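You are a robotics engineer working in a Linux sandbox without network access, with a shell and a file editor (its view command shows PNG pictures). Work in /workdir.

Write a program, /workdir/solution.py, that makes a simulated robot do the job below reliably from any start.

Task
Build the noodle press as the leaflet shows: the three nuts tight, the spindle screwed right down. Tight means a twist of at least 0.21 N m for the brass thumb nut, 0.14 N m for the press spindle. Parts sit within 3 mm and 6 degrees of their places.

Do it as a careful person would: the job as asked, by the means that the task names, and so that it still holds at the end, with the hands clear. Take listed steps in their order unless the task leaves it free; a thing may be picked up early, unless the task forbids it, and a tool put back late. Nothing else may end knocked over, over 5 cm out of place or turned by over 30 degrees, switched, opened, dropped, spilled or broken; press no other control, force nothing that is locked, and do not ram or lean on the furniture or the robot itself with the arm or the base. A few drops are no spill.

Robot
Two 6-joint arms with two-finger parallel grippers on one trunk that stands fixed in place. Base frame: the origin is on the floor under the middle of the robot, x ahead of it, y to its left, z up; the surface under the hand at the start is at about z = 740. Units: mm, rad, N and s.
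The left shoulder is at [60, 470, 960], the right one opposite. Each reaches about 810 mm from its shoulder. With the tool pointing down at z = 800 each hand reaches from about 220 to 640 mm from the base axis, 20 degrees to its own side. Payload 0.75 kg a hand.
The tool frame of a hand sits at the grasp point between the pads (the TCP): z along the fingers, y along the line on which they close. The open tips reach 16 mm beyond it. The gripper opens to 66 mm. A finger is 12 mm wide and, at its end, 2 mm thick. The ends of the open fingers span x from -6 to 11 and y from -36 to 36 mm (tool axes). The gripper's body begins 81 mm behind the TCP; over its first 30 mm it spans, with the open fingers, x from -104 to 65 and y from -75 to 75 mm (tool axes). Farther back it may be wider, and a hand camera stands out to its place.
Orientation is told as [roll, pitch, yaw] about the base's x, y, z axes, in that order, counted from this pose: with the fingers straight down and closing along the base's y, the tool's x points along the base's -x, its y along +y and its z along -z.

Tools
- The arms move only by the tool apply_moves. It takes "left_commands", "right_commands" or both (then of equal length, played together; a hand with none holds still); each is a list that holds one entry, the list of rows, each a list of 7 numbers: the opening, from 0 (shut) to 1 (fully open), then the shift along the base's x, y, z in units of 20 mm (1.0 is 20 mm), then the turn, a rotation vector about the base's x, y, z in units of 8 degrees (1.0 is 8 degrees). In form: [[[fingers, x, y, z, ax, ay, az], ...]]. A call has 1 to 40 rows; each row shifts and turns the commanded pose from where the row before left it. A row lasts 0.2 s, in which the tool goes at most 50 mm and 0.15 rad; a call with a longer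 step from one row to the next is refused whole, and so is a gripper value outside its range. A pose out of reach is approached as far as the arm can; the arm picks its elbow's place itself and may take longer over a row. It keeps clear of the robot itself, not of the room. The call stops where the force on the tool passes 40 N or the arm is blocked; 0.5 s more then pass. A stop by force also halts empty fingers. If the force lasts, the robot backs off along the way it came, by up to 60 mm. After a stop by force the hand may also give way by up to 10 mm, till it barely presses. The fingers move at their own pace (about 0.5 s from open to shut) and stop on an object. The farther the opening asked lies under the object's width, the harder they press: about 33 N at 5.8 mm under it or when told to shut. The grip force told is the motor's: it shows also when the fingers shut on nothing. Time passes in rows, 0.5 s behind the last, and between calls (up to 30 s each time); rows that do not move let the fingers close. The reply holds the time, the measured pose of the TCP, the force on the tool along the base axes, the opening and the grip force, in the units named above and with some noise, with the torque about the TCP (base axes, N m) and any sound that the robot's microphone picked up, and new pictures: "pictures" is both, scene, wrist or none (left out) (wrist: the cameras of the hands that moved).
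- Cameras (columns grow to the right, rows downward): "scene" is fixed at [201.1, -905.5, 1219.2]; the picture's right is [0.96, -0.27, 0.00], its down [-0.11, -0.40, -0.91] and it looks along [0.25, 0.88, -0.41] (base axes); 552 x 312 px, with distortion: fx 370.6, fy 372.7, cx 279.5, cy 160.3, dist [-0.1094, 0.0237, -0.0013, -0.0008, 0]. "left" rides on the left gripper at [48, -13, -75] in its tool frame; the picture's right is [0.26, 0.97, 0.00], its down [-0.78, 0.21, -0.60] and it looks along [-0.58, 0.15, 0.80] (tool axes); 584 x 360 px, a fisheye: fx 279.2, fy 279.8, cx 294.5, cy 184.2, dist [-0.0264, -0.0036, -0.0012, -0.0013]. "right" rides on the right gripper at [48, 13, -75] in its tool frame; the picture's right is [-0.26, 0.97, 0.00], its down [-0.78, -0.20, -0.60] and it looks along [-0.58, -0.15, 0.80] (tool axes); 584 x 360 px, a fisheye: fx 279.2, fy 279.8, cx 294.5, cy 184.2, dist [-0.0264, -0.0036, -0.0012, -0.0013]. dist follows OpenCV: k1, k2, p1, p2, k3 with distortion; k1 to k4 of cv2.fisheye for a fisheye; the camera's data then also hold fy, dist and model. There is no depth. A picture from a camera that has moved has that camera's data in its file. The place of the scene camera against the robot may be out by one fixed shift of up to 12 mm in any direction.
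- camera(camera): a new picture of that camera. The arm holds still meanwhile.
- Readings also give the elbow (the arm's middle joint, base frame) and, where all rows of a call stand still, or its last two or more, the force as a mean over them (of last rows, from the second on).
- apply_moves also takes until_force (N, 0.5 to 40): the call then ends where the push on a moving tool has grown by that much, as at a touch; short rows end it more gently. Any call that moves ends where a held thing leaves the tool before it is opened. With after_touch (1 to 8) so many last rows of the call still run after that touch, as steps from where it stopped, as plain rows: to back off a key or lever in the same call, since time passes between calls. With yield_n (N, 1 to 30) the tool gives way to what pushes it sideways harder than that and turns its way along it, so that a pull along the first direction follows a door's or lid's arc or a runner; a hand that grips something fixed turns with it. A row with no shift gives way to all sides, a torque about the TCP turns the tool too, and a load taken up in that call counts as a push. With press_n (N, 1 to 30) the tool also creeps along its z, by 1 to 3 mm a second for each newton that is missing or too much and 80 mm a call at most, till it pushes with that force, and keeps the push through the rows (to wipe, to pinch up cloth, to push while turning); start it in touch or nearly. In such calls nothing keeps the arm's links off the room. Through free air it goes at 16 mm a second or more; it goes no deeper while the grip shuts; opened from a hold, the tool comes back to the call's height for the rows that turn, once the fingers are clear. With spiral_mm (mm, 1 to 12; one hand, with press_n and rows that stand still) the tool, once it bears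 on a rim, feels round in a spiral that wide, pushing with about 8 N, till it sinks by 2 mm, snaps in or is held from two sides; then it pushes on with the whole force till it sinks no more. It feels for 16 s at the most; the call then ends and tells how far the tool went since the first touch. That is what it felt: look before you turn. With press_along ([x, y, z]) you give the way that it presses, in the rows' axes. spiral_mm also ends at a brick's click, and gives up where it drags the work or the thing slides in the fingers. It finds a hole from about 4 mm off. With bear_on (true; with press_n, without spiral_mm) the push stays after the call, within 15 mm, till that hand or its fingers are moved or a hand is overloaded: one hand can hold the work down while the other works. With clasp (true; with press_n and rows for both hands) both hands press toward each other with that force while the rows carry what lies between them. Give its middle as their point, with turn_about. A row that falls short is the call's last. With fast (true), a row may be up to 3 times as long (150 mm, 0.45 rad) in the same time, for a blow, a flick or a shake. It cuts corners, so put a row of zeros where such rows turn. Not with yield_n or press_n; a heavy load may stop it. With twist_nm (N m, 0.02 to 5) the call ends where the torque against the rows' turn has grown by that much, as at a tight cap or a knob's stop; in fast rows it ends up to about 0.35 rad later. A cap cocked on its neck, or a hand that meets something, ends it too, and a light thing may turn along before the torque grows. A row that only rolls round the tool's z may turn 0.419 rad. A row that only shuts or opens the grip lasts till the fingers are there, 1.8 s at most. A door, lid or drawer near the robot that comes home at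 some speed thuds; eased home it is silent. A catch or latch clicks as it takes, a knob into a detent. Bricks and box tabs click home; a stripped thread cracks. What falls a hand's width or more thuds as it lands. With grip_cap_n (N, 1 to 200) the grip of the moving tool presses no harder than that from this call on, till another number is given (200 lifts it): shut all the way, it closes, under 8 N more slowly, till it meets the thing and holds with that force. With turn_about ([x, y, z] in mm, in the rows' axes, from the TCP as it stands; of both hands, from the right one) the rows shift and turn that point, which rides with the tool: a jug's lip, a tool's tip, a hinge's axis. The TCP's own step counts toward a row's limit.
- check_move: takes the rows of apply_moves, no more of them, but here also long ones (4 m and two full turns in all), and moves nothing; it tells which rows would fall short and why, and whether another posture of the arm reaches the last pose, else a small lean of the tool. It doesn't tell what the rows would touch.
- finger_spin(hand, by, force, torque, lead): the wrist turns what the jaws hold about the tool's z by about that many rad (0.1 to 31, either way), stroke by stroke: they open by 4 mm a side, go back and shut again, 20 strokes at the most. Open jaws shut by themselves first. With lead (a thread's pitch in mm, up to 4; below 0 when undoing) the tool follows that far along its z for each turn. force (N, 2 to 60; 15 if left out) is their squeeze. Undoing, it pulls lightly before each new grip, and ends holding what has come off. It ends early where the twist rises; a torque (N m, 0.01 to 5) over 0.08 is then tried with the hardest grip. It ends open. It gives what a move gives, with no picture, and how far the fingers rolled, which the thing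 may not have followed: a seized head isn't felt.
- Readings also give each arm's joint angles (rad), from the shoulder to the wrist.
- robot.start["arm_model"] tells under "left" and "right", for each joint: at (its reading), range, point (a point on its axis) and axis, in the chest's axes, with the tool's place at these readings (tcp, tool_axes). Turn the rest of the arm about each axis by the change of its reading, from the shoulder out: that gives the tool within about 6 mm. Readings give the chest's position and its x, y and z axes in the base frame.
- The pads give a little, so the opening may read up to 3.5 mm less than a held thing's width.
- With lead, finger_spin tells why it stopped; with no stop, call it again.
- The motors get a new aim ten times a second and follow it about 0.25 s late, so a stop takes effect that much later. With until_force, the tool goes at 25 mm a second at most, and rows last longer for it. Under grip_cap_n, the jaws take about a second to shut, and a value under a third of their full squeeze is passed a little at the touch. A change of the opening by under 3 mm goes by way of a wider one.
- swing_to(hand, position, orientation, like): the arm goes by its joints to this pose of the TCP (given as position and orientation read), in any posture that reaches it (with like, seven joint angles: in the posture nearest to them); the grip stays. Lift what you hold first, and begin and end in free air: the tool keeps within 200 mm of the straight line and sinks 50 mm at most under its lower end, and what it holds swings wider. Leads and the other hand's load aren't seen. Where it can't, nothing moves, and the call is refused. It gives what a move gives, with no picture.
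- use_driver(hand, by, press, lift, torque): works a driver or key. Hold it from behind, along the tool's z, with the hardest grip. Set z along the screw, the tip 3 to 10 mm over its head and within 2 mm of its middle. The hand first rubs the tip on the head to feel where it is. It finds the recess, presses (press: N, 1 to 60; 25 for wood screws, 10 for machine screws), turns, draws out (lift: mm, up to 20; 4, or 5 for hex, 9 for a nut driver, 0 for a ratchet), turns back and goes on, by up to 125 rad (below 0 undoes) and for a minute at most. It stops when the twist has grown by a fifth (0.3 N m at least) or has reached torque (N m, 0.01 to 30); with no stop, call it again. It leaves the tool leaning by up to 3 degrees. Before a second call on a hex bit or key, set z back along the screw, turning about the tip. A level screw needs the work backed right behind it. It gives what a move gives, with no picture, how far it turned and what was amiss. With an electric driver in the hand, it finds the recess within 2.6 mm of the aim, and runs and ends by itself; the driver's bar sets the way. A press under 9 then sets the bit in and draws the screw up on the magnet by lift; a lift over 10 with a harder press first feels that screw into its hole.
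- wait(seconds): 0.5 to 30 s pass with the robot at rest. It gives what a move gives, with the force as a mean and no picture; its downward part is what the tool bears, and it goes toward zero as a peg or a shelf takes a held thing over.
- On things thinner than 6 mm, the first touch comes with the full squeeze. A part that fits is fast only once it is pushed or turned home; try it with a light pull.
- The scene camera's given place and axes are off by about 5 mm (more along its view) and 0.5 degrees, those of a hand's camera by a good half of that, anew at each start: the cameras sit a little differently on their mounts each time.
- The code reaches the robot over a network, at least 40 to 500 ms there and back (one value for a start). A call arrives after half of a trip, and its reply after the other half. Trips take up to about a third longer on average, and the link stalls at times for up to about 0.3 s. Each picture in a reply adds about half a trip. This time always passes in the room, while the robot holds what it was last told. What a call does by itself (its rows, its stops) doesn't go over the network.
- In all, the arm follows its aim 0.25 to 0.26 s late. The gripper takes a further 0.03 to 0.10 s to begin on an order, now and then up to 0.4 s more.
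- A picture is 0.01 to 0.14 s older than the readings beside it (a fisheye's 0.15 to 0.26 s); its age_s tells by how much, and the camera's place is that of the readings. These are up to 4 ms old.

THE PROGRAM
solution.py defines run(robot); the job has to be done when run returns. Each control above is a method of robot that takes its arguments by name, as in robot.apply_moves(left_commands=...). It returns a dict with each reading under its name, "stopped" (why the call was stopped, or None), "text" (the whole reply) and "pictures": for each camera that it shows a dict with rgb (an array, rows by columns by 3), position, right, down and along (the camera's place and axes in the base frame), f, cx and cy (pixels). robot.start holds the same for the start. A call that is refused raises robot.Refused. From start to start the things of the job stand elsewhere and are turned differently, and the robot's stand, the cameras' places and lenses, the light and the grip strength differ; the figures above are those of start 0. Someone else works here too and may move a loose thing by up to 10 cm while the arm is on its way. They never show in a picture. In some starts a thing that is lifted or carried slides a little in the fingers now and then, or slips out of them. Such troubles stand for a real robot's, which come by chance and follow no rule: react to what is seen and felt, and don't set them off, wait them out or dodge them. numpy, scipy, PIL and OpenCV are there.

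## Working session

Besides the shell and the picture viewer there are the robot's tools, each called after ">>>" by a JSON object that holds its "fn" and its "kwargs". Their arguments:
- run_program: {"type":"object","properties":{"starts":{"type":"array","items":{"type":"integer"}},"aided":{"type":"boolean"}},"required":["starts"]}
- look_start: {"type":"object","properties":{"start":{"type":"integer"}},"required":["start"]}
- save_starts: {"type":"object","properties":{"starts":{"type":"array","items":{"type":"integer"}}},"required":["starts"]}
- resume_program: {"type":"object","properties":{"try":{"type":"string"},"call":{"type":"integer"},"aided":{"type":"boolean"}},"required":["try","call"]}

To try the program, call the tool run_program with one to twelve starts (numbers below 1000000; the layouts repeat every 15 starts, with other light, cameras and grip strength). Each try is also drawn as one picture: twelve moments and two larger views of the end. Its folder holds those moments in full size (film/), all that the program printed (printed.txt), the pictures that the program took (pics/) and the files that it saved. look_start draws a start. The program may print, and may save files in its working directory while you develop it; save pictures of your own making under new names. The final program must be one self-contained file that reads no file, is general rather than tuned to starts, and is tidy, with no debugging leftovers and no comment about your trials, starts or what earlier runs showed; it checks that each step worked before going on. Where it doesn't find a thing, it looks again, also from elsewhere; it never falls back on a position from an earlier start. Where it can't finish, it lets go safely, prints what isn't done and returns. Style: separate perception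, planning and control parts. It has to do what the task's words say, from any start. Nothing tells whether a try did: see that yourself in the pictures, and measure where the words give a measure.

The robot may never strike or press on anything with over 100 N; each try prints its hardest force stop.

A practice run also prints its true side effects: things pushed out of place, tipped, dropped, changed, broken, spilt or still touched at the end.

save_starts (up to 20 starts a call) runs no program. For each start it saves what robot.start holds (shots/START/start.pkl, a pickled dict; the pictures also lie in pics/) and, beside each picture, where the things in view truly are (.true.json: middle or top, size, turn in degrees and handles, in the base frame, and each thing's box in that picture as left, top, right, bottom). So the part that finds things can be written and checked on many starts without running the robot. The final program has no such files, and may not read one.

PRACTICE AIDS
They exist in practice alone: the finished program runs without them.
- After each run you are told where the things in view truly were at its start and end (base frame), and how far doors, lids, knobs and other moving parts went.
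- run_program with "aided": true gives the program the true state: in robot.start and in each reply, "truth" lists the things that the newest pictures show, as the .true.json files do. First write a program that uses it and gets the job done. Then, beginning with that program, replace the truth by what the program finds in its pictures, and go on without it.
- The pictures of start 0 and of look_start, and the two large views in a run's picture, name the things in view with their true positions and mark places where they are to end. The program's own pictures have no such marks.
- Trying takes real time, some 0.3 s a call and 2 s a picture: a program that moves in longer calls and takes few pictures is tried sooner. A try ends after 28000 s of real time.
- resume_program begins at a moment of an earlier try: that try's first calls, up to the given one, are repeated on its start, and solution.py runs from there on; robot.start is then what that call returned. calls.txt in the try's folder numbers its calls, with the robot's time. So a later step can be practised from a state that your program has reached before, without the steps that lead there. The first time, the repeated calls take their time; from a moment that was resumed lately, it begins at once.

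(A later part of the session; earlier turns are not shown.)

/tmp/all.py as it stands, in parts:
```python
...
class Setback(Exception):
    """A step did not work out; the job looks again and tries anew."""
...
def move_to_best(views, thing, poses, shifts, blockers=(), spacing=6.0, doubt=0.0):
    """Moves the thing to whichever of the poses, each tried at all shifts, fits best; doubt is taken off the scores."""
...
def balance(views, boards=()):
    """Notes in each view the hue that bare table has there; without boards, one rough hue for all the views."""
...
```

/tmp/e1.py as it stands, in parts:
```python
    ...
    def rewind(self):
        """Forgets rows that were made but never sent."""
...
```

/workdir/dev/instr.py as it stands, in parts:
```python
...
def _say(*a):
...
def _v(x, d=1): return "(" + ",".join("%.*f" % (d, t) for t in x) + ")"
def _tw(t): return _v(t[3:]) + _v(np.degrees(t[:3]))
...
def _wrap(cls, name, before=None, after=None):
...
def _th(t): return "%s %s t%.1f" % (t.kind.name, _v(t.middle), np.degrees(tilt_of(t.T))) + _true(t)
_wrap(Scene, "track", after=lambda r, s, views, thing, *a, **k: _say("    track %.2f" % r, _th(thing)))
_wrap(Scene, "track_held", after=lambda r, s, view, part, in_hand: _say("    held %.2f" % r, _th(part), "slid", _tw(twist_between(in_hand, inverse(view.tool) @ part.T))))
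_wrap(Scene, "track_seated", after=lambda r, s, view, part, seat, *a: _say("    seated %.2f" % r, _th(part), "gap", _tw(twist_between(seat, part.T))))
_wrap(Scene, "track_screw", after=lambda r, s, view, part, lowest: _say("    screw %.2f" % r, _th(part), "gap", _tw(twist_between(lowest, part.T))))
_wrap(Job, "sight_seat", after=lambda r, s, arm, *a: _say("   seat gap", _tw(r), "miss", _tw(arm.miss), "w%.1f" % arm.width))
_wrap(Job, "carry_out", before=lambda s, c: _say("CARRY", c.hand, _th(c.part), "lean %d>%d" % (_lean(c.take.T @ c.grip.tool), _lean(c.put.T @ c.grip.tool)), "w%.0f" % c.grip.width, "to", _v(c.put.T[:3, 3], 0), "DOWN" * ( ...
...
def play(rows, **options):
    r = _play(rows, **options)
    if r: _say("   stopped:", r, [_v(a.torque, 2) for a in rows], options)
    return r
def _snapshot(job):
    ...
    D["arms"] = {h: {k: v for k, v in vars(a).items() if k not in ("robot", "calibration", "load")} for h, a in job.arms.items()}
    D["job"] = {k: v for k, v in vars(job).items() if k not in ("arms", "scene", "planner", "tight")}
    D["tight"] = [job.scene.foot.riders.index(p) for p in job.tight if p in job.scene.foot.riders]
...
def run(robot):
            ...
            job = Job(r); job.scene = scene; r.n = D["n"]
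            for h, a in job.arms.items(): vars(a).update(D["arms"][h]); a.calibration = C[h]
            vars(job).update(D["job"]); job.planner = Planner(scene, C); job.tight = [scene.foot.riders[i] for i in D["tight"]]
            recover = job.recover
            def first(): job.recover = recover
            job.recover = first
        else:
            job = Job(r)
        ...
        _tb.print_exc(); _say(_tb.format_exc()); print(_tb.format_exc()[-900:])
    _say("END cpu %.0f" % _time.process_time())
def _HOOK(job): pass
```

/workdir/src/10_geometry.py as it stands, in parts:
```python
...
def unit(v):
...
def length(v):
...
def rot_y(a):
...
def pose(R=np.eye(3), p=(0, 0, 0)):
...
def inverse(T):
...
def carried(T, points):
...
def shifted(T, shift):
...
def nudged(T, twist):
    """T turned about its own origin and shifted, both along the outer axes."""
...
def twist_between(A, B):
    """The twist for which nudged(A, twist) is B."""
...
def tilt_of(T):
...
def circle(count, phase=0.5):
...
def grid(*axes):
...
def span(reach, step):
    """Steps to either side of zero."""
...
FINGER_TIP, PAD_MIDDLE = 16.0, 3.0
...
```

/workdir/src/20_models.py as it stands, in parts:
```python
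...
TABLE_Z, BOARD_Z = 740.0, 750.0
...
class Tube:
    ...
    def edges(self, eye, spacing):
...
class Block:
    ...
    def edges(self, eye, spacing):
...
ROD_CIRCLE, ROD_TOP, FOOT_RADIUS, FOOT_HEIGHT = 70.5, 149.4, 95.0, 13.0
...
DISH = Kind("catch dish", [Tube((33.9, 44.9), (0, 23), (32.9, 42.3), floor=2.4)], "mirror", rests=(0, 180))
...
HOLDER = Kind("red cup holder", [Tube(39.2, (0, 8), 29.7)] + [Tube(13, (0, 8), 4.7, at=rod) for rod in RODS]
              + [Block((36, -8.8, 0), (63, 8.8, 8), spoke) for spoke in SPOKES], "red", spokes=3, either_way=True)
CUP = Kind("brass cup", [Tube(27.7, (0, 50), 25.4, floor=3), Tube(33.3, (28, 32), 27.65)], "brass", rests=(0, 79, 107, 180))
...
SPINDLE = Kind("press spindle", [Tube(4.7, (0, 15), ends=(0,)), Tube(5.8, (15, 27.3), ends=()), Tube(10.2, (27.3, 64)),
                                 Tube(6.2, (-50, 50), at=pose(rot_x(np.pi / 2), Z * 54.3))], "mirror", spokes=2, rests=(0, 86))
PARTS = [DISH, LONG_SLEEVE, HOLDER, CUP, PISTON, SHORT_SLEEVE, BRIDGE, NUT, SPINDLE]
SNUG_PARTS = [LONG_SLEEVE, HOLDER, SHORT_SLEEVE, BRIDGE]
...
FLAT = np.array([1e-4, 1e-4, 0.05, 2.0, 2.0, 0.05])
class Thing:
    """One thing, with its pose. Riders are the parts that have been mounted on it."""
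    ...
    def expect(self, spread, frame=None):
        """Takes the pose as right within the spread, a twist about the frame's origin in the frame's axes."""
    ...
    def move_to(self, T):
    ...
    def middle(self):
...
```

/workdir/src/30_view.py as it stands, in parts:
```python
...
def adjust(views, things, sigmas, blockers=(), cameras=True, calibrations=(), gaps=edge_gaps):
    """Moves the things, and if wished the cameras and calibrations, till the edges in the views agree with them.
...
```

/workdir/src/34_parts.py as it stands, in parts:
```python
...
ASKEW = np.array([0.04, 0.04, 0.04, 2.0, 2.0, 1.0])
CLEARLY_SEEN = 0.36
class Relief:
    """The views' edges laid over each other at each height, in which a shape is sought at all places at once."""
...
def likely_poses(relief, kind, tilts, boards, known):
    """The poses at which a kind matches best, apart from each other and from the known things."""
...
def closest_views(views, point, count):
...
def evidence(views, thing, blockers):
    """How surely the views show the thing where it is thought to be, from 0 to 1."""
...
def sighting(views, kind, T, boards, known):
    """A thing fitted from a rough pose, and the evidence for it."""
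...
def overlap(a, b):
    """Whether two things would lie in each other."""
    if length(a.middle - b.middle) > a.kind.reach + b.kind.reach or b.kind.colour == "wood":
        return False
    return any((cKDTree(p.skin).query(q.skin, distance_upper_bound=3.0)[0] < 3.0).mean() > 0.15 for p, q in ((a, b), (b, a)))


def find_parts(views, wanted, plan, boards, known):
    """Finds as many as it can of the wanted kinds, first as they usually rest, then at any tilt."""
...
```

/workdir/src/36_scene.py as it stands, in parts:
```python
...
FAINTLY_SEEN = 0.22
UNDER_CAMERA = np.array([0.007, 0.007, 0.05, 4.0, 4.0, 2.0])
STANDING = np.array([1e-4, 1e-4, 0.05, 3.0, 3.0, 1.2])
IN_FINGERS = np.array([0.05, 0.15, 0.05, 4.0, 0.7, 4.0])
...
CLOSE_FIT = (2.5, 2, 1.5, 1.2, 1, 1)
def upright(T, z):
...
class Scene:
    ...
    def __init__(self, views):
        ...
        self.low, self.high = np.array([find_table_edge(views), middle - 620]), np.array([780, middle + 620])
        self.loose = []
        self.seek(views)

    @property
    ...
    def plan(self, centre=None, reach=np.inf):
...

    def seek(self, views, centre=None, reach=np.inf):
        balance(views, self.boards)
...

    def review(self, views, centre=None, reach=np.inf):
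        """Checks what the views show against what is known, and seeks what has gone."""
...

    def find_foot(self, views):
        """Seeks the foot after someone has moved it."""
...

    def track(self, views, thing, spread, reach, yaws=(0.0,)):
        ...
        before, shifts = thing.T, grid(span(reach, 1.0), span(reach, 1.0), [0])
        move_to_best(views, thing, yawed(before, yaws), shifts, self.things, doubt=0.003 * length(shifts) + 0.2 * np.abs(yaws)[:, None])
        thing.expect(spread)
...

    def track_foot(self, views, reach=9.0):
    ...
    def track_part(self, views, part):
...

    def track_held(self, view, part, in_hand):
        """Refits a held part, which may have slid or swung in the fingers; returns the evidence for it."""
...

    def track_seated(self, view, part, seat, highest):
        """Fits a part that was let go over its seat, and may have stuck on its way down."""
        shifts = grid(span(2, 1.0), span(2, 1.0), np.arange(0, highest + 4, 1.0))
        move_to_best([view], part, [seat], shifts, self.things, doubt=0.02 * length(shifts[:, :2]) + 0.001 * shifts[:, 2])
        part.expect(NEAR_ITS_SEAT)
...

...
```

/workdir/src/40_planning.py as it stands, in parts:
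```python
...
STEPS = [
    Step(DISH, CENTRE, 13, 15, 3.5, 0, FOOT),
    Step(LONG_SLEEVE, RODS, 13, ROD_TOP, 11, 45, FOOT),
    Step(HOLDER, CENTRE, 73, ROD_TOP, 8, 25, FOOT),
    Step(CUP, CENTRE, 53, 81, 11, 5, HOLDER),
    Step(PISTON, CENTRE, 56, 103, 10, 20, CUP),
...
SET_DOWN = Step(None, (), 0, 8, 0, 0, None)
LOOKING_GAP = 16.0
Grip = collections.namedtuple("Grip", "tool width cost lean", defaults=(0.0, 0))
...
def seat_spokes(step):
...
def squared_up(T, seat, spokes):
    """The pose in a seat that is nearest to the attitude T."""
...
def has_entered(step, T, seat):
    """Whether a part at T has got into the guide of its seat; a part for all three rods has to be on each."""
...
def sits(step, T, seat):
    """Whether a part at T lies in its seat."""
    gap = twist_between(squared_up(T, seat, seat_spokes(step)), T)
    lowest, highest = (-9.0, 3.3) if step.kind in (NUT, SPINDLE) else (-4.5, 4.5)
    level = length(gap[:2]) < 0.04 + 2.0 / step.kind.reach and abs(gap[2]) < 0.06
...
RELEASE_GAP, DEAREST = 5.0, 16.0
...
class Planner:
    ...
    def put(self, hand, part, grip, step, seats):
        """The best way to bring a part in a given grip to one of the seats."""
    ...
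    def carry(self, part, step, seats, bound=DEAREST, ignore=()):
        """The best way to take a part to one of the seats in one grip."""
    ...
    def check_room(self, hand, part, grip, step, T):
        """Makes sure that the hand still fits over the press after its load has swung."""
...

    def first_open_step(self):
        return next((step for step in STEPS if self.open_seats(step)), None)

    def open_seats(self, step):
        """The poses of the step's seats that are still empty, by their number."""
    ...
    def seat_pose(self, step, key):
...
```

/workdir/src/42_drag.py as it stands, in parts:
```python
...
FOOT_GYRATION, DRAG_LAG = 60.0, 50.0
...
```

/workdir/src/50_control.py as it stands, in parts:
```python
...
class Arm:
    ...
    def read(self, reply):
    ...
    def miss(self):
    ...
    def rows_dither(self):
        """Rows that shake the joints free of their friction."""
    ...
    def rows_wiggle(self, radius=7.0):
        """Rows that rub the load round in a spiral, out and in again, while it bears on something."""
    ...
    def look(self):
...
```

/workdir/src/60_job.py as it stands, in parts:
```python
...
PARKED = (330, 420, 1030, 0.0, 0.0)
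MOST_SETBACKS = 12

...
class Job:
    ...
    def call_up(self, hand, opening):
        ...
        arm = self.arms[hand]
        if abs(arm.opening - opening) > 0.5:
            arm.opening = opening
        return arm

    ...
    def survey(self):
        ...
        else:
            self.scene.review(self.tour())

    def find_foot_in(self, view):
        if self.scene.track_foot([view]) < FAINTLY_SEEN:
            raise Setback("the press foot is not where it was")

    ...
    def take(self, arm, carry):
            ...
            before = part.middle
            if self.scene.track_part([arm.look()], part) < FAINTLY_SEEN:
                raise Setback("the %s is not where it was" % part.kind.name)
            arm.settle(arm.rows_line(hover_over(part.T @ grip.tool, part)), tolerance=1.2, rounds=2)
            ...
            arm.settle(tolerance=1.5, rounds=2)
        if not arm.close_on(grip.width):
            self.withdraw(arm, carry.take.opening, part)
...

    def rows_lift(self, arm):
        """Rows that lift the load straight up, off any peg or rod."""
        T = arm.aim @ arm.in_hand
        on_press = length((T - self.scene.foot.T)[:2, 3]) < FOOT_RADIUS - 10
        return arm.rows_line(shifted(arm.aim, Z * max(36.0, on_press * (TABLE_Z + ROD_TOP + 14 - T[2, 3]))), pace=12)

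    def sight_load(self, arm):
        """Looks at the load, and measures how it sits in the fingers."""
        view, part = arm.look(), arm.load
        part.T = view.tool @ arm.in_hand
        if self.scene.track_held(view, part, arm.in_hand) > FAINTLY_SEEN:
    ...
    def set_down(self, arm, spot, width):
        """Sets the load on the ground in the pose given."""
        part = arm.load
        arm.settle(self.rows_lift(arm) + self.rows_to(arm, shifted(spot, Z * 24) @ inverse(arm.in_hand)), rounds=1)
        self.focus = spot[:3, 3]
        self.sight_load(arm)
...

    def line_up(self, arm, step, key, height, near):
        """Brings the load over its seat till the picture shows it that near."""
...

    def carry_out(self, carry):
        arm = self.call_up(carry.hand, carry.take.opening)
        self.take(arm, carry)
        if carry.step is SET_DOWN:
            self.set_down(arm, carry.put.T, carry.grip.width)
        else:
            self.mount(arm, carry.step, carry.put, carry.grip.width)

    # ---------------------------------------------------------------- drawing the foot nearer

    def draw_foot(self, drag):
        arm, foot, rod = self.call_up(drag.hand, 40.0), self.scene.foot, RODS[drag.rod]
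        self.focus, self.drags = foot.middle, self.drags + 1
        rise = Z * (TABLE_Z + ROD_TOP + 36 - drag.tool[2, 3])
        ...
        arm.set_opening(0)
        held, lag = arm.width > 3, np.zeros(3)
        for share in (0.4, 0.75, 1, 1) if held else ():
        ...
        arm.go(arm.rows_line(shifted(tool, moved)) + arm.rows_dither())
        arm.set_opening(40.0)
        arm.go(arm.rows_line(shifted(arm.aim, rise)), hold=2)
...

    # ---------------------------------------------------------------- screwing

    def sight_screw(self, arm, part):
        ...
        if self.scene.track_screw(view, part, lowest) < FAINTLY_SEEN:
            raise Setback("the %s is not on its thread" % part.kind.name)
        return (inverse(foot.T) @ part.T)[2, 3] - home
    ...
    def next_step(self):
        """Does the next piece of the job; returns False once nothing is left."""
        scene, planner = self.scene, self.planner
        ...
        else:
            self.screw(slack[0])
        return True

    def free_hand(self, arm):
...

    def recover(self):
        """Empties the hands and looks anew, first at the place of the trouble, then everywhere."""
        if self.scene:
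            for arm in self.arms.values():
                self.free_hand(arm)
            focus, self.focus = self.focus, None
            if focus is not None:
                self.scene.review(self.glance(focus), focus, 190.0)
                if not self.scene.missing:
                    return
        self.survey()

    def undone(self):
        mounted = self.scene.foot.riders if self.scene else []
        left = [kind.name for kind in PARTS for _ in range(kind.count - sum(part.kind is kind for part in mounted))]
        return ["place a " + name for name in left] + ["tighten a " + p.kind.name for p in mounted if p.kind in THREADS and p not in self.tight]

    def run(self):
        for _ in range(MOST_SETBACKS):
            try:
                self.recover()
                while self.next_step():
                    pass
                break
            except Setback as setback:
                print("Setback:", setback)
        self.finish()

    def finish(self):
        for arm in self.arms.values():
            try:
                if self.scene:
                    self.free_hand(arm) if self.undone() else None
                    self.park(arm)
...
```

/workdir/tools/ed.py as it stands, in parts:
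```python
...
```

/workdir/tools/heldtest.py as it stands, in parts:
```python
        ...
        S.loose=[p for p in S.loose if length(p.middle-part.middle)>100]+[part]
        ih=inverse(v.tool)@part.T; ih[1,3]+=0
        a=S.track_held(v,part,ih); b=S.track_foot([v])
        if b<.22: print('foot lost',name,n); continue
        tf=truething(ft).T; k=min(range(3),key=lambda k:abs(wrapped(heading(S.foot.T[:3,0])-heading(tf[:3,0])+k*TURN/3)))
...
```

```bash
cd /workdir; cat > /tmp/e2.py <<'EOF'
exec(open('/workdir/tools/ed.py').read())
edit('34_parts.py',
(("def find_parts",None),'''def find_parts(views, wanted, plan, boards, known, hints=()):
    """Finds as many as it can of the wanted kinds, first as they usually rest, then at any tilt.

    Hints are sightings on the press, which count for more and may touch what is known.
    """
    relief, found, wanted = Relief(views, plan, boards), [], list(wanted)
    candidates, hinted = [(score + 0.08, thing) for score, thing in hints], [thing for _, thing in hints]
    for askew, least in ((False, 0.6), (True, CLEARLY_SEEN)):
        for kind in dict.fromkeys(wanted):
            odd = (9, 18) if kind.spokes else range(15, 90 if kind.either_way else 180, 15)
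            for tilts in [odd] if askew else [[tilt] for tilt in kind.rests]:
                poses = likely_poses(relief, kind, tilts, boards, known + found)
                candidates += [sighting(views, kind, T, boards, known + found) for T in poses]
        for score, thing in sorted(candidates, key=lambda candidate: -candidate[0]):
            others = found if thing in hinted else known + found
            if score > least and thing.kind in wanted and not any(overlap(thing, other) for other in others):
                wanted.remove(thing.kind)
                found.append(thing)
    return found
'''))
edit('36_scene.py',
("UNDER_CAMERA = np.array([0.007, 0.007, 0.05,","UNDER_CAMERA = np.array([0.007, 0.007, 0.015,"),
('''        self.loose = []
        self.seek(views)
''','''        self.loose = []
        self.loose += find_parts(views, self.missing, self.plan(), self.boards, self.things)
'''),
(("    def seek(self","    def find_foot"),'''    def review(self, views, places, centre=None, reach=np.inf):
        """Checks what the views show against what is known, and seeks what has gone, also at places on the foot."""
        balance(views, self.boards)
        inside = [thing for thing in (self.foot, *self.loose) if centre is None or length(thing.middle[:2] - centre[:2]) < reach]
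        for thing in inside:
            near = closest_views(views, thing.middle, 6)
            if thing is self.foot and len(near) > 1:
                if self.track_foot(near) < CLEARLY_SEEN:
                    self.find_foot(views)
                self.foot.move_to(upright(self.foot.T, TABLE_Z))
                self.foot.expect(FLAT)
                adjust(near, [self.foot], CLOSE_FIT, self.things)
            elif len(near) > 1 and self.track_part(near, thing) < CLEARLY_SEEN:
                self.loose.remove(thing)
        hints = [self.sighting_over(views, kind, self.foot.T @ T, heights) for kind, T, heights in places if kind in self.missing]
        self.loose += find_parts(views, self.missing, self.plan(centre, reach), self.boards, self.things, hints)

    def sighting_over(self, views, kind, seat, heights):
        """The evidence for a part in a seat, or stuck at about one of the heights above it, and that part."""
        part, near = Thing(kind, seat), closest_views(views, seat[:3, 3], 6)
        tips = np.outer(np.arange(0, np.pi, 0.06), Z) if kind is SPINDLE else np.vstack([np.zeros(3), circle(6) * 0.07, circle(8) * 0.15])
        twists = np.array([np.r_[tip, 0, 0, height] for tip in tips for height in heights])
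        shifts = grid(span(1.5, 1.5), span(1.5, 1.5), span(7.5, 1.5))
        move_to_best(near, part, [nudged(seat, twist) for twist in twists], shifts, self.things, doubt=0.2 * length(twists[:, None, :2]))
        part.expect(ASKEW)
        adjust(near, [part], CLOSE_FIT, self.things, cameras=False)
        return evidence(near, part, self.things), part

'''),
("doubt=0.003 * length(shifts) + 0.2 * np.abs(yaws)[:, None])","doubt=0.003 * length(shifts) + 0.5 * np.abs(yaws)[:, None])"),
(("    def track_held","    def track_seated"),'''    def track_held(self, view, part, in_hand, scope=1):
        """Refits a held part, which may have slid or swung in the fingers; returns the evidence for it."""
        balance([view], self.boards)
        tool, swings, slides = view.tool, span(0.24 * scope, 0.03), grid(span(7 * scope, 0.8), span(1, 1), span(7 * scope, 0.8))
        pads = tool @ pose(p=(PAD_MIDDLE, 0, 8))
        poses = [pads @ pose(rot_y(angle)) @ inverse(pads) @ tool @ in_hand for angle in swings]
        doubt = (0.25 * abs(swings)[:, None] + 0.006 * length(slides * [1, 3, 1])) / scope
        move_to_best([view], part, poses, slides @ tool[:3, :3].T, self.things, doubt=doubt)
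        part.expect(IN_FINGERS, pads)
        adjust([view], [part], (4, 3) + CLOSE_FIT, self.things, cameras=False)
        score = evidence([view], part, self.things)
        return score if score > CLEARLY_SEEN or scope > 1 else self.track_held(view, part, in_hand, 2)

'''),
("np.arange(0, highest + 4, 1.0))","np.arange(lowest, highest, 1.0))"),
("def track_seated(self, view, part, seat, highest):","def track_seated(self, view, part, seat, lowest, highest):"),
("+ 0.001 * shifts[:, 2])","+ 0.001 * abs(shifts[:, 2]))"),
)
edit('40_planning.py',
("(-9.0, 3.3) if","(-14.0, 3.3) if"),
('''    def first_open_step(self):
        return next((step for step in STEPS if self.open_seats(step)), None)
''','''    def next_seats(self):
        """The step and the pose of each seat that is to be filled next."""
        open_steps = [step for step in STEPS if self.open_seats(step)]
        return [(step, T) for step in open_steps[:1] for T in self.open_seats(step).values()]

    def likely_places(self):
        """Where on the foot the next parts may sit or have stuck: their kind, seat and heights above it."""
        back = inverse(self.scene.foot.T)
        return [(step.kind, back @ T, np.arange(-6, min(step.entry - step.rest, 80) + 7, 14)) for step, T in self.next_seats()]
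'''))
edit('60_job.py',
("MOST_SETBACKS = 12","PATIENCE = 22"),
('''        if abs(arm.opening - opening) > 0.5:
            arm.opening = opening
''','''        arm.opening = opening
'''),
("self.scene.review(self.tour())","self.scene.review(self.tour(), self.planner.likely_places())"),
('''        if self.scene.track_foot([view]) < FAINTLY_SEEN:
''','''        scene = self.scene
        if scene.track_foot([view]) < FAINTLY_SEEN and len(view.edges(scene.foot, scene.things)[0]) > 80:
'''),
('''            if self.scene.track_part([arm.look()], part) < FAINTLY_SEEN:
                raise Setback("the %s is not where''','''            if self.scene.track_part([arm.look()], part) < CLEARLY_SEEN:
                raise Setback("the %s is not where'''),
('''        if not arm.close_on(grip.width):''','''        if part.kind is HOLDER:
            arm.go(arm.rows_line(shifted(arm.aim, -Z * 3.5), pace=2), hold=1)
        if not arm.close_on(grip.width):'''),
(("    def rows_lift","    def sight_load"),'''    def rows_lift(self, arm):
        """Rows that lift the load straight up, off any peg; on the rods it is levelled first, so that it does not jam."""
        T, foot = arm.aim @ arm.in_hand, self.scene.foot.T
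        on_press = length((T - foot)[:2, 3]) < FOOT_RADIUS - 10
        rows = []
        if on_press and arm.load.kind in SNUG_PARTS and 0.03 < tilt_of(T) < 0.35:
            rows = arm.rows_line(upright(T, T[2, 3]) @ inverse(arm.in_hand), pace=4)
        return rows + arm.rows_line(shifted(arm.aim, Z * max(36.0, on_press * (TABLE_Z + ROD_TOP + 14 - T[2, 3]))), pace=12)

'''),
(("    def line_up","    def carry_out"),'''    def line_up(self, arm, step, key, height):
        """Brings the load over its seat till the picture shows it near."""
        for _ in range(4):
            gap = self.sight_seat(arm, step, key)
            if length(gap[3:5]) < 4.5 and length(gap[:3]) < 0.06:
                return
            arm.settle(arm.rows_line(self.over_seat(arm, step, key, height)), tolerance=1.0, rounds=2)

    def enter(self, arm, step, key, grip):
        """Gets the load's first millimetres into its seat."""
        for attempt in range(5):
            self.line_up(arm, step, key, step.entry + LOOKING_GAP)
            if tilt_of(arm.in_hand @ grip.tool) > 0.12:
                T = self.over_seat(arm, step, key, step.rest) @ arm.in_hand
                self.planner.check_room(arm.hand, arm.load, Grip(inverse(arm.in_hand), grip.width), step, T)
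            aside = circle(3)[attempt % 3] * 1.1 * (attempt > 1)
            arm.settle(arm.rows_line(shifted(self.over_seat(arm, step, key, step.entry + 4), aside), pace=6), tolerance=0.5, rounds=4)
            for rub in range(1 if step.kind is DISH else 3):
                rows = arm.rows_line(shifted(arm.aim, -Z * (1.5 if rub else 4 + step.probe)), pace=3)
                arm.go(rows + (arm.rows_wiggle() if rub else []), hold=2)
                self.sight_seat(arm, step, key)
                if has_entered(step, arm.load.T, self.planner.seat_pose(step, key)):
                    return
            arm.settle(arm.rows_line(shifted(arm.aim, Z * (step.probe + LOOKING_GAP)), pace=6), rounds=1)
        raise Setback("the %s does not go into its place" % step.kind.name)

    def lower(self, arm, step, key, drop):
        """Slides the load down its guide, a stretch at a time, and rubs it free where it sticks."""
        first, last = step.entry - step.probe, step.rest + (drop or -2.5)
        for height in np.linspace(first, last, 2 + int((first - last) / 25))[1:] if step.rest < first else ():
            if step.kind is CUP and height < step.rest + 6:
                arm.settle(arm.rows_line(self.over_seat(arm, step, key, step.rest + 6), pace=9), tolerance=0.8, rounds=2)
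            arm.go(arm.rows_line(self.over_seat(arm, step, key, height), pace=9), hold=2)
            for _ in range(2):
                if arm.miss[5] > 8:
                    arm.go(arm.rows_wiggle(), hold=2)
            if arm.miss[5] > 14:
                raise Setback("the %s jams on its way down" % step.kind.name)

    def mount(self, arm, step, put, grip):
        """Puts the load into its seat."""
        part, key = arm.load, put.seat
        above = max(step.entry, ROD_TOP) + LOOKING_GAP
        arm.settle(self.rows_lift(arm) + self.rows_to(arm, shifted(put.T, Z * (above - step.rest)) @ inverse(arm.in_hand)), rounds=1)
        self.focus = self.scene.foot.middle
        if step.entry < ROD_TOP:
            self.line_up(arm, step, key, above)
            arm.settle(arm.rows_line(self.over_seat(arm, step, key, step.entry + LOOKING_GAP)), rounds=1)
        self.enter(arm, step, key, grip)
        self.lower(arm, step, key, put.drop)
        part.T = arm.tool @ arm.in_hand
        self.withdraw(arm, grip.width + 2 * RELEASE_GAP, part)
        self.check_seat(arm, part, step, key)

    def check_seat(self, arm, part, step, key):
        view, released = arm.look(), part.T
        part.T = squared_up(released, self.planner.seat_pose(step, key), seat_spokes(step))
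        self.find_foot_in(view)
        seat = squared_up(released, self.planner.seat_pose(step, key), seat_spokes(step))
        score = self.scene.track_seated(view, part, seat, -8 * (part.kind is SPINDLE), max(0, released[2, 3] - seat[2, 3]) + 6)
        if score < FAINTLY_SEEN or not self.adopt(part, step, seat):
            raise Setback("the %s does not sit in its place" % part.kind.name)

    def adopt(self, part, step, seat):
        """Counts a part as mounted if it lies in the seat."""
        if part.kind is not step.kind or not sits(step, part.T, seat):
            return False
        T = squared_up(part.T, seat, seat_spokes(step))
        part.T = shifted(T, (part.T - T)[:3, 3] * [1, 1, 0] * (step.entry < ROD_TOP))
        self.scene.loose.remove(part)
        self.scene.foot.riders.append(part)
        return True

'''),
(("    def carry_out","    # ---------------------------------------------------------------- drawing"),'''    def carry_out(self, carry):
        """Takes a part and puts it down; the way of holding it counts as a failure till that has worked."""
        way = carry.part.kind, carry.hand, carry.grip.lean
        self.planner.failures[way] += 1
        arm = self.call_up(carry.hand, carry.take.opening)
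        self.take(arm, carry)
        if carry.step is SET_DOWN:
            self.set_down(arm, carry.put.T, carry.grip.width)
        else:
            self.mount(arm, carry.step, carry.put, carry.grip)
        self.planner.failures[way] -= 1

'''),
(("        held, lag = arm.width > 3","        arm.set_opening(40.0)"),'''        held = arm.width > 3
        moved = self.pull(arm, tool, drag.shift) if held else np.zeros(3)
'''),
('''    # ---------------------------------------------------------------- screwing
''','''    def pull(self, arm, tool, shift):
        """Draws a held rod along, leading it by as much as the soft arm lags; returns how far it came."""
        moved, lag = np.zeros(3), np.zeros(3)
        for _ in range(9):
            if (shift - moved) @ unit(shift) < 5:
                break
            stretch = unit(shift - moved) * min(40.0, length(shift - moved))
            arm.go(arm.rows_line(shifted(tool, moved + stretch + lag), pace=7), hold=2)
            moved, lag = (arm.tool - tool)[:3, 3] * [1, 1, 0], -arm.miss[3:] * [1, 1, 0]
            lag = unit(lag) * min(length(lag), DRAG_LAG)
        arm.go(arm.rows_line(shifted(tool, moved)) + arm.rows_dither())
        return moved

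    # ---------------------------------------------------------------- screwing
'''),
('''            raise Setback("the %s is not on its thread" % part.kind.name)''','''            foot.riders.remove(part)
            raise Setback("the %s is not on its thread" % part.kind.name)'''),
('''        """Does the next piece of the job; returns False once nothing is left."""''','''        """Does the next piece of the job."""'''),
('''                break
        else:
            return False
''','''                break
'''),
('''            self.screw(slack[0])
        return True
''','''            self.screw(slack[0])
'''),
('''        part = arm.load
        if part and arm.width > 1.0:''','''        part = arm.load
        arm.rewind()
        if part and arm.width > 1.0:'''),
(("    def recover","    def finish"),'''    def recover(self):
        """Empties the hands and looks anew, first at the place of the trouble, then everywhere."""
        if self.scene:
            for arm in self.arms.values():
                self.free_hand(arm)
        focus, self.focus = self.focus, None
        if focus is not None:
            self.scene.review(self.glance(focus), self.planner.likely_places(), focus, 190.0)
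        if focus is None or self.scene.missing:
            self.survey()
        for (step, seat), part in itertools.product(self.planner.next_seats(), list(self.scene.loose)):
            self.adopt(part, step, seat)

    def undone(self):
        mounted = self.scene.foot.riders if self.scene else []
        return ["%s a %s" % (verb, kind.name) for verb, kinds, done in (("place", PARTS, mounted), ("tighten", THREADS, self.tight))
                for kind in kinds for _ in range(kind.count - sum(part.kind is kind for part in done))]

    def run(self):
        """Works on till the job is done, or till it has not got any further for a long while."""
        action, least, patience = self.recover, np.inf, PATIENCE
        while self.undone() and patience:
            try:
                action()
                action = self.next_step
            except Setback as setback:
                print("Setback:", setback)
                action = self.recover
            left = len(self.undone())
            least, patience = min(least, left), PATIENCE if left < least else patience - 1
        self.finish()

'''),
)
edit('dev/instr.py',
("after=lambda r, s, view, part, in_hand: _say(","after=lambda r, s, view, part, in_hand, *a: _say("),
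('''_wrap(Job, "sight_seat"''','''_wrap(Scene, "sighting_over", after=lambda r, s, views, kind, seat, *a: _say("    hint %.2f" % r[0], _th(r[1]), "gap", _tw(twist_between(seat, r[1].T))))
_wrap(Job, "pull", after=lambda r, s, arm, tool, shift: _say("   pulled", _v(r), "of", _v(shift)))
_wrap(Job, "sight_seat"'''),
('''    if r: _say("   stopped:"''','''    if options: _say("   stroke", [("%.2f" % a.roll, _v(a.torque, 2), "w%.1f" % a.width, _tw(a.miss)) for a in rows], options)
    if r: _say("   stopped:"'''),
('''for h, a in job.arms.items(): vars(a).update(D["arms"][h]); a.calibration = C[h]''','''for h, a in job.arms.items(): vars(a).update(D["arms"][h]); a.calibration = C[h]; a.sent = a.goal, a.command'''),
('''            recover = job.recover
            def first(): job.recover = recover
            job.recover = first
''','''            recover = job.recover
            def first(): job.recover = recover
            job.recover = first
'''),
('''_say("END cpu %.0f" % _time.process_time())''','''import resource; _say("END cpu %.0f" % _time.process_time(), "rss", resource.getrusage(0).ru_maxrss // 1024)'''),
)
EOF
python /tmp/e2.py && python tools/build.py dev 015_start51 563 && export OPENBLAS_NUM_THREADS=1 && time python tools/heldtest.py 015_start51 015_start55 015_start47 015_start54 | tail -30
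```

```text
2393 lines
015_start51 213 long steel sleeve [-2.08  1.49  4.94] [ 2.56  4.94 -5.54  0.94  0.35  0.42  0.73]
015_start51 221 long steel sleeve [-9.36  6.25  2.21] [11.25  2.21 -6.27  0.58  0.41  0.16  0.76]
015_start51 241 long steel sleeve [ 2.22 -1.   -1.26] [ 2.44 -1.26  2.4   1.19  0.32  0.54  0.66]
015_start51 423 piston [-1.8  12.26 -3.05] [12.4  -3.05 -2.99  0.94  0.28  0.34  0.57]
015_start51 429 piston [-0.54  4.56  4.76] [ 4.59  4.76 -6.48  0.99  0.32  0.48  0.66]
015_start51 435 piston [-2.95  4.59  7.76] [ 5.46  7.76 -8.99  1.01  0.35  0.39  0.68]
015_start51 462 short black sleeve [-3.21 -2.35  4.75] [ 3.98  4.75 -6.    1.11  0.32  0.43  0.73]
015_start51 486 short black sleeve [-2.54  2.24  3.35] [ 3.38  3.35 -4.72  1.13  0.33  0.42  0.64]
015_start51 538 brass thumb nut [-2.78  3.71  6.18] [ 4.63  6.18 -7.6   1.04  0.29  0.55  0.68]
015_start51 574 brass thumb nut [ 0.   -2.05  0.55] [2.05 0.55 0.6  1.08 0.19 0.67 0.59]
015_start51 587 brass thumb nut [-0.26 -2.06 -0.39] [ 2.07 -0.39  1.    1.02  0.13  0.65  0.68]
015_start55 184 catch dish [-2.1   1.57  0.46] [2.62 0.46 1.34 2.2  0.52 0.72 0.47]
015_start55 186 catch dish [-2.1   1.27  1.12] [2.45 1.12 0.72 2.28 0.69 0.71 0.48]
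015_start55 439 catch dish [-2.43  1.18  1.03] [2.7  1.03 0.47 3.23 0.58 0.64 0.56]
015_start55 536 long steel sleeve [ 3.09 -1.65 -2.56] [ 3.5  -2.56  3.88  1.01  0.21  0.5   0.69]
015_start47 137 long steel sleeve [ 2.16  3.25 -2.55] [ 3.9  -2.55  4.5   0.12  0.09  0.46  0.6 ]
015_start47 299 short black sleeve [ 0.17 -2.64 -0.92] [ 2.64 -0.92  2.37 -0.25  0.19  0.54  0.65]
015_start54 100 long steel sleeve [-1.72 -2.82  5.24] [ 3.31  5.24 -3.16 -0.38  0.21  0.34  0.75]
015_start54 113 long steel sleeve [-6.72 -0.88  0.08] [ 6.78  0.08 -1.49 -0.42  0.33  0.15  0.73]
015_start54 138 long steel sleeve [ 2.12  1.29 -2.7 ] [ 2.48 -2.7   3.15 -1.09  0.52  0.5   0.61]
015_start54 144 long steel sleeve [-4.88  2.57  2.16] [ 5.52  2.16 -5.22 -0.24  0.32  0.37  0.65]
015_start54 163 long steel sleeve [-0.91  2.21  1.72] [ 2.39  1.72 -2.41 -0.9   0.41  0.55  0.58]
catch dish 41 xy z ray yaw tilt scores: mean [1.19 0.74 0.01 0.73 0.48 0.67 0.62] sd [0.63 0.77 0.78 0.91 0.26 0.06 0.08]
long steel sleeve 47 xy z ray yaw tilt scores: mean [ 1.74  1.21 -1.04  0.24  0.28  0.51  0.66] sd [1.89 1.5  2.01 0.6  0.11 0.09 0.05]
red cup holder 9 xy z ray yaw tilt scores: mean [ 0.6   1.36 -1.11  0.43  0.39  0.76  0.63] sd [0.32 0.67 0.66 0.36 0.11 0.02 0.03]
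brass cup 16 xy z ray yaw tilt scores: mean [ 0.79 -0.32  0.31  0.76  0.19  0.65  0.5 ] sd [0.34 1.13 1.2  0.54 0.06 0.04 0.13]
piston 11 xy z ray yaw tilt scores: mean [ 2.55  1.33 -1.99  0.36  0.21  0.57  0.65] sd [3.54 2.69 2.92 0.57 0.09 0.12 0.05]
short black sleeve 10 xy z ray yaw tilt scores: mean [ 1.76  1.4  -1.49  0.41  0.31  0.54  0.68] sd [1.11 1.49 2.25 0.61 0.1  0.07 0.03]
blue bridge 3 xy z ray yaw tilt scores: mean [ 0.9   1.26 -1.3   1.11  0.12  0.64  0.67] sd [0.22 0.26 0.24 0.06 0.02 0.01 0.02]
brass thumb nut 9 xy z ray yaw tilt scores: mean [ 1.69  0.96 -0.66  1.07  0.2   0.63  0.67] sd [1.2  1.89 2.5  0.06 0.11 0.04 0.03]
real	0m35.845s
user	0m34.845s
sys	0m0.826s
```

```bash
cd /workdir; python - <<'EOF'
s=open('tools/heldtest.py').read()
s=s.replace("ih=inverse(v.tool)@part.T; ih[1,3]+=0","""ih=inverse(v.tool)@part.T
        if kind not in (DISH,HOLDER):
            lv=inverse(ih)[:3,3]; ih[1,3]-=carried(ih,Z*(lv[2]-6))[1]""")
open('tools/heldtest.py','w').write(s)
EOF
export OPENBLAS_NUM_THREADS=1; python tools/heldtest.py 015_start51 015_start55 015_start47 015_start54 | tail -30
```

```text
015_start51 99 catch dish [1.21 1.75 1.62] [2.13 1.62 0.63 1.01 1.27 0.76 0.65]
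015_start51 462 short black sleeve [-1.83 -1.82  2.94] [ 2.58  2.94 -3.76  1.11  0.32  0.5   0.73]
015_start51 574 brass thumb nut [ 0.03 -2.06  0.53] [2.06 0.53 0.64 1.08 0.19 0.66 0.59]
015_start51 587 brass thumb nut [-0.11 -2.13 -0.48] [ 2.13 -0.48  1.18  1.02  0.13  0.65  0.68]
015_start55 184 catch dish [-2.1   1.57  0.46] [2.62 0.46 1.34 2.2  0.52 0.72 0.47]
015_start55 186 catch dish [-2.1   1.27  1.12] [2.45 1.12 0.72 2.28 0.69 0.71 0.48]
015_start55 439 catch dish [-2.43  1.18  1.03] [2.7  1.03 0.47 3.23 0.58 0.64 0.56]
015_start47 142 long steel sleeve [ 2.73  1.94 -1.77] [ 3.35 -1.77  3.64 -0.46  0.34  0.61  0.58]
015_start47 148 long steel sleeve [ 2.07  1.68 -1.21] [ 2.66 -1.21  2.77 -0.18  0.19  0.6   0.63]
015_start54 113 long steel sleeve [-2.27 -0.26  0.55] [ 2.29  0.55 -1.01 -0.41  0.3   0.5   0.74]
015_start54 138 long steel sleeve [-3.48  1.26  2.4 ] [ 3.7   2.4  -4.31 -1.15  0.55  0.69  0.62]
015_start54 163 long steel sleeve [-0.91  2.22  1.74] [ 2.4   1.74 -2.44 -0.9   0.41  0.56  0.58]
catch dish 41 xy z ray yaw tilt scores: mean [1.19 0.74 0.01 0.73 0.48 0.67 0.62] sd [0.63 0.77 0.78 0.91 0.26 0.06 0.08]
long steel sleeve 47 xy z ray yaw tilt scores: mean [ 1.2   1.24 -0.99  0.24  0.27  0.55  0.66] sd [0.73 0.85 1.26 0.62 0.11 0.05 0.05]
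red cup holder 9 xy z ray yaw tilt scores: mean [ 0.6   1.36 -1.11  0.43  0.39  0.76  0.63] sd [0.32 0.67 0.66 0.36 0.11 0.02 0.03]
brass cup 16 xy z ray yaw tilt scores: mean [ 0.69 -0.1   0.08  0.76  0.19  0.67  0.51] sd [0.3  0.78 0.81 0.54 0.05 0.03 0.13]
piston 11 xy z ray yaw tilt scores: mean [ 0.83  0.48 -0.19  0.37  0.21  0.66  0.66] sd [0.36 0.64 0.79 0.57 0.09 0.05 0.05]
short black sleeve 10 xy z ray yaw tilt scores: mean [ 1.24  1.15 -1.06  0.42  0.33  0.56  0.68] sd [0.53 0.68 1.11 0.62 0.11 0.05 0.03]
blue bridge 3 xy z ray yaw tilt scores: mean [ 0.91  1.27 -1.31  1.11  0.12  0.64  0.67] sd [0.24 0.25 0.25 0.06 0.02 0.01 0.02]
brass thumb nut 9 xy z ray yaw tilt scores: mean [1.23 0.3  0.15 1.07 0.2  0.63 0.67] sd [0.68 0.43 0.59 0.06 0.11 0.03 0.03]
```

```bash
cd /workdir; cat > tools/hinttest.py <<'EOF'
exec(open('/workdir/tools/dev.py').read())
import re
for name in sys.argv[1:]:
    R=Run(name); T=open(R.dir+'/trace.txt').read()
    seen=0
    for m in re.finditer(r'(?m)^ *(\d+) +\S+ +RECOVER',T):
        n=int(m[1])
        if n<30: continue
        nxt=min([s for s in R.states if s>n]+[99999]); cams=R.cams(n,nxt)
        if len(cams)<4: continue
        S,C=R.state(n); P=Planner(S,C)
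        groups=[cams[-18:]] if len(cams)>=18 else [cams[-4:]]
        if len(cams)>=22: groups.append(cams[-22:-18])
        for g in groups:
            V=[R.view(c,C) for c in g]; balance(V,S.boards); near=closest_views(V,S.foot.middle,6)
            if len(near)<2: continue
            a=S.track_foot(near); S.foot.move_to(upright(S.foot.T,TABLE_Z)); S.foot.expect(FLAT); adjust(near,[S.foot],CLOSE_FIT,S.things)
            for kind,Tl,h in P.likely_places():
                t0=time.time(); S2=S.loose; S.loose=[p for p in S.loose if length((p.T-S.foot.T)[:2,3])>100]
                sc,part=S.sighting_over(V,kind,S.foot.T@Tl,h); S.loose=S2
                ts=[t for v in V for t in v.truth if KINDS.get(t['name']) is kind]
                t=min(ts,key=lambda t:length(truemid(t)-part.middle)) if ts else None
                print(name[-2:],n,len(g),kind.name[:12],'foot %.2f hint %.2f'%(a,sc),'tilt %.0f'%np.degrees(tilt_of(part.T)),'err',(part.middle-truemid(t)).round(0) if t else None,t and t['tilt'],'%.0fs'%(time.time()-t0),flush=True)
        seen+=1
        if seen>7: break
EOF
export OPENBLAS_NUM_THREADS=1; python tools/hinttest.py 015_start51 015_start55 > /tmp/h1.txt 2>&1 & python tools/hinttest.py 015_start47 015_start54 > /tmp/h2.txt 2>&1; wait; cat /tmp/h1.txt /tmp/h2.txt
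```

```text
51 274 4 red cup hold foot 0.58 hint 0.00 tilt 0 err [-114. -309.   56.] 0 1s
51 343 4 brass cup foot 0.54 hint 0.63 tilt 0 err [3. 5. 1.] 0 1s
51 377 4 brass cup foot 0.62 hint 0.63 tilt 0 err [3. 4. 1.] 0 1s
51 597 18 brass thumb  foot 0.58 hint 0.67 tilt 1 err [ 3.  3. -0.] 0 1s
51 597 4 brass thumb  foot 0.58 hint 0.63 tilt 0 err [3. 4. 0.] 0 0s
51 636 18 brass thumb  foot 0.60 hint 0.68 tilt 1 err [ 3.  3. -0.] 0 1s
51 669 18 brass thumb  foot 0.59 hint 0.67 tilt 0 err [ 3.  4. -0.] 0 1s
51 702 18 brass thumb  foot 0.59 hint 0.67 tilt 1 err [ 3.  3. -0.] 0 1s
55 480 4 long steel s foot 0.69 hint 0.44 tilt 1 err [4. 1. 0.] 0 1s
55 480 4 long steel s foot 0.69 hint 0.18 tilt 7 err [-94. -71.  72.] 0 0s
55 480 4 long steel s foot 0.69 hint 0.09 tilt 7 err [   5. -121.   10.] 0 1s
55 610 4 long steel s foot 0.65 hint 0.48 tilt 0 err [3. 2. 2.] 0 0s
55 610 4 long steel s foot 0.65 hint 0.08 tilt 8 err [104. -54. -13.] 0 0s
55 702 18 red cup hold foot 0.03 hint 0.06 tilt 0 err [ 15. -61.  -2.] 14 3s
55 702 4 red cup hold foot 0.05 hint 0.06 tilt 0 err [ 15. -62.   5.] 14 1s
47 111 4 long steel s foot 0.60 hint 0.05 tilt 5 err [  79. -102.    2.] 0 1s
47 239 4 piston foot 0.65 hint 0.52 tilt 0 err [ 3. -2.  0.] 0 1s
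47 317 4 short black  foot 0.55 hint 0.06 tilt 8 err [ 78. -99.  -2.] 0 0s
47 341 4 short black  foot 0.54 hint 0.06 tilt 8 err [  78. -100.   -2.] 0 0s
47 366 4 short black  foot 0.55 hint 0.07 tilt 10 err [  76. -101.  -12.] 0 0s
47 390 4 short black  foot 0.55 hint 0.04 tilt 9 err [  77. -100.  -12.] 0 0s
47 414 4 short black  foot 0.55 hint 0.08 tilt 7 err [  78. -100.   -1.] 0 0s
47 438 4 short black  foot 0.55 hint 0.06 tilt 8 err [  78. -100.    1.] 0 0s
54 48 4 catch dish foot 0.45 hint 0.17 tilt 7 err [100. 285.   5.] 0 0s
54 184 4 red cup hold foot 0.55 hint 0.04 tilt 10 err [-154. -297.  146.] 0 1s
54 202 4 red cup hold foot 0.56 hint 0.01 tilt 2 err [-154. -292.   55.] 0 1s
54 215 4 red cup hold foot 0.58 hint 0.01 tilt 1 err [ -90. -302.   55.] 0 1s
54 234 4 red cup hold foot 0.58 hint 0.03 tilt 10 err [ -85. -307.  145.] 0 1s
54 255 18 red cup hold foot 0.50 hint 0.72 tilt 8 err [ 1. -2.  2.] 8 3s
54 255 4 red cup hold foot 0.48 hint 0.71 tilt 8 err [ 2. -2.  2.] 8 1s
54 294 18 red cup hold foot 0.49 hint 0.73 tilt 8 err [ 1. -2.  2.] 8 3s
54 327 18 red cup hold foot 0.47 hint 0.74 tilt 8 err [ 2. -2.  2.] 8 2s
```

```bash
cd /workdir; sed -n '1,3p;560,566p' runs/015_start51/calls.txt | cut -c1-150; grep -n "state" runs/015_start51/trace.txt | sed -n '20,23p'; python tools/build.py dev 015_start51 563
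```

```text
1 3.9 s apply_moves
2 4.1 s camera
3 4.4 s camera
560 1335.4 s apply_moves
561 1336.5 s apply_moves
562 1338.5 s apply_moves
563 1338.7 s camera
564 1347.3 s apply_moves
565 1347.5 s camera
566 1350.2 s apply_moves
516: 517 1235.0 state, cpu 114
538: 542 1293.2 state, cpu 118
560: 563 1338.5 state, cpu 121
611: 636 1502.7 state, cpu 141
2393 lines
```

>>> {"fn": "resume_program", "kwargs": {"try": "015_start51", "call": 563, "aided": true}}

```text
start 51: the program ran to its end; ended at 1339 s after 0 calls; force stops 0; side effects: none; picture: runs/016_start51/film.png
truly, at the start (base frame, mm): iron press foot middle [438.0, -53.0, 814.0], turned -5.0 degrees; catch dish middle [299.0, -321.0, 761.0], turned -119.0 degrees; long steel sleeve middle [323.0, 206.0, 780.0], turned 107.0 degrees; short black sleeve middle [391.0, 259.0, 772.0], turned -106.0 degrees; long steel sleeve middle [263.0, 156.0, 780.0], turned 84.0 degrees; short black sleeve middle [299.0, 39.0, 762.0], turned 131.0 degrees; long steel sleeve middle [342.0, 352.0, 780.0], turned 176.0 degrees; short black sleeve middle [333.0, 137.0, 772.0], turned -176.0 degrees; red cup holder middle [487.0, 262.0, 754.0], turned -90.0 degrees; brass noodle cup middle [438.0, -293.0, 775.0], turned -136.0 degrees; piston middle [275.0, 100.0, 781.0], turned -17.0 degrees; blue bridge middle [518.0, -453.0, 762.0], turned 154.0 degrees; brass thumb nut middle [516.0, 86.0, 757.0], turned 27.0 degrees; brass thumb nut middle [465.0, 117.0, 757.0], turned -90.0 degrees; brass thumb nut middle [378.0, 149.0, 757.0], turned -110.0 degrees; press spindle middle [523.0, -200.0, 782.0], turned -92.0 degrees
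truly, at the end (base frame, mm): iron press foot middle [329.0, -33.0, 814.0], turned -53.0 degrees; catch dish middle [330.0, -31.0, 764.0], turned 143.0 degrees; long steel sleeve middle [338.0, -102.0, 783.0], turned -16.0 degrees; short black sleeve middle [265.0, -6.0, 843.0], turned -137.0 degrees; long steel sleeve middle [385.0, 10.0, 783.0], turned 123.0 degrees; short black sleeve middle [338.0, -103.0, 843.0], turned 123.0 degrees; long steel sleeve middle [264.0, -6.0, 783.0], turned 114.0 degrees; short black sleeve middle [385.0, 9.0, 843.0], turned 157.0 degrees; red cup holder middle [313.0, -26.0, 817.0], turned 67.0 degrees; brass noodle cup middle [329.0, -33.0, 818.0], turned 94.0 degrees; piston middle [330.0, -32.0, 828.0], turned -83.0 degrees; blue bridge middle [331.0, -49.0, 878.0], turned -173.0 degrees; brass thumb nut middle [385.0, 10.0, 891.0], turned 16.0 degrees; brass thumb nut middle [264.0, -5.0, 891.0], turned -108.0 degrees; brass thumb nut middle [378.0, 149.0, 757.0], turned -110.0 degrees; press spindle middle [523.0, -200.0, 782.0], turned -92.0 degrees
Traceback (most recent call last):
  File "solution.py", line 2388, in run
    job.run()
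    ~~~~~~~^^
  File "solution.py", line 2254, in run
    action()
    ~~~~~~^^
  File "solution.py", line 2332, in g
    if before: before(*a, **k)
               ~~~~~~^^^^^^^^^
  File "solution.py", line 2368, in _snapshot
    _pickle.dump(D, open("state_%04d.pk" % _R[0].n, "wb"))
    ~~~~~~~~~~~~^^^^^^^^^^^^^^^^^^^^^^^^^^^^^^^^^^^^^^^^^^
_pickle.PicklingError: Can't pickle <class '<run_path>.Job'>: import of module '<run_path>' failed
Traceback (most recent call last):
  File "solution.py", line 2388, in run
    job.run()
    ~~~~~~~^^
  File "solution.py", line 2254, in run
    action()
    ~~~~~~^^
  File "solution.py", line 2332, in g
    if before: before(*a, **k)
               ~~~~~~^^^^^^^^^
  File "solution.py", line 2368, in _snapshot
    _pickle.dump(D, open("state_%04d.pk" % _R[0].n, "wb"))
    ~~~~~~~~~~~~^^^^^^^^^^^^^^^^^^^^^^^^^^^^^^^^^^^^^^^^^^
_pickle.PicklingError: Can't pickle <class '<run_path>.Job'>: import of module '<run_path>' failed
```

```bash
cd /workdir; sed -i 's/if k not in ("arms", "scene", "planner", "tight")/if k not in ("arms", "scene", "planner", "tight", "recover")/' dev/instr.py; python tools/build.py dev 015_start51 563
```

```text
2393 lines
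```

>>> {"fn": "resume_program", "kwargs": {"try": "015_start51", "call": 563, "aided": true}}

```text
start 51: the program ran to its end; ended at 2202 s after 358 calls; force stops 0; side effects: none; picture: runs/017_start51/film.png
truly, at the start (base frame, mm): iron press foot middle [438.0, -53.0, 814.0], turned -5.0 degrees; catch dish middle [299.0, -321.0, 761.0], turned -119.0 degrees; long steel sleeve middle [323.0, 206.0, 780.0], turned 107.0 degrees; short black sleeve middle [391.0, 259.0, 772.0], turned -106.0 degrees; long steel sleeve middle [263.0, 156.0, 780.0], turned 84.0 degrees; short black sleeve middle [299.0, 39.0, 762.0], turned 131.0 degrees; long steel sleeve middle [342.0, 352.0, 780.0], turned 176.0 degrees; short black sleeve middle [333.0, 137.0, 772.0], turned -176.0 degrees; red cup holder middle [487.0, 262.0, 754.0], turned -90.0 degrees; brass noodle cup middle [438.0, -293.0, 775.0], turned -136.0 degrees; piston middle [275.0, 100.0, 781.0], turned -17.0 degrees; blue bridge middle [518.0, -453.0, 762.0], turned 154.0 degrees; brass thumb nut middle [516.0, 86.0, 757.0], turned 27.0 degrees; brass thumb nut middle [465.0, 117.0, 757.0], turned -90.0 degrees; brass thumb nut middle [378.0, 149.0, 757.0], turned -110.0 degrees; press spindle middle [523.0, -200.0, 782.0], turned -92.0 degrees
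truly, at the end (base frame, mm): iron press foot middle [330.0, -32.0, 814.0], turned -54.0 degrees; catch dish middle [332.0, -31.0, 764.0], turned 142.0 degrees; long steel sleeve middle [338.0, -102.0, 783.0], turned -17.0 degrees; short black sleeve middle [267.0, -4.0, 843.0], turned -138.0 degrees; long steel sleeve middle [387.0, 9.0, 783.0], turned 122.0 degrees; short black sleeve middle [338.0, -102.0, 843.0], turned 122.0 degrees; long steel sleeve middle [266.0, -4.0, 783.0], turned 112.0 degrees; short black sleeve middle [387.0, 9.0, 843.0], turned 156.0 degrees; red cup holder middle [314.0, -25.0, 817.0], turned 66.0 degrees; brass noodle cup middle [331.0, -32.0, 818.0], turned 92.0 degrees; piston middle [331.0, -32.0, 828.0], turned -85.0 degrees; blue bridge middle [332.0, -49.0, 878.0], turned -174.0 degrees; brass thumb nut middle [387.0, 9.0, 883.0], turned 16.0 degrees; brass thumb nut middle [266.0, -4.0, 883.0], turned -124.0 degrees; brass thumb nut middle [338.0, -102.0, 883.0], turned 147.0 degrees; press spindle middle [330.0, -32.0, 894.0], turned -28.0 degrees
Setback: the left arm was stopped in row 5 (left hand): the held thing left the tool; the commanded pose is now the measured one
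Setback: the left arm was stopped in row 4 (left hand): the held thing left the tool; the commanded pose is now the measured one
Setback: the left arm was stopped in row 7 (left hand): the held thing left the tool; the commanded pose is now the measured one
The noodle press is built.
```

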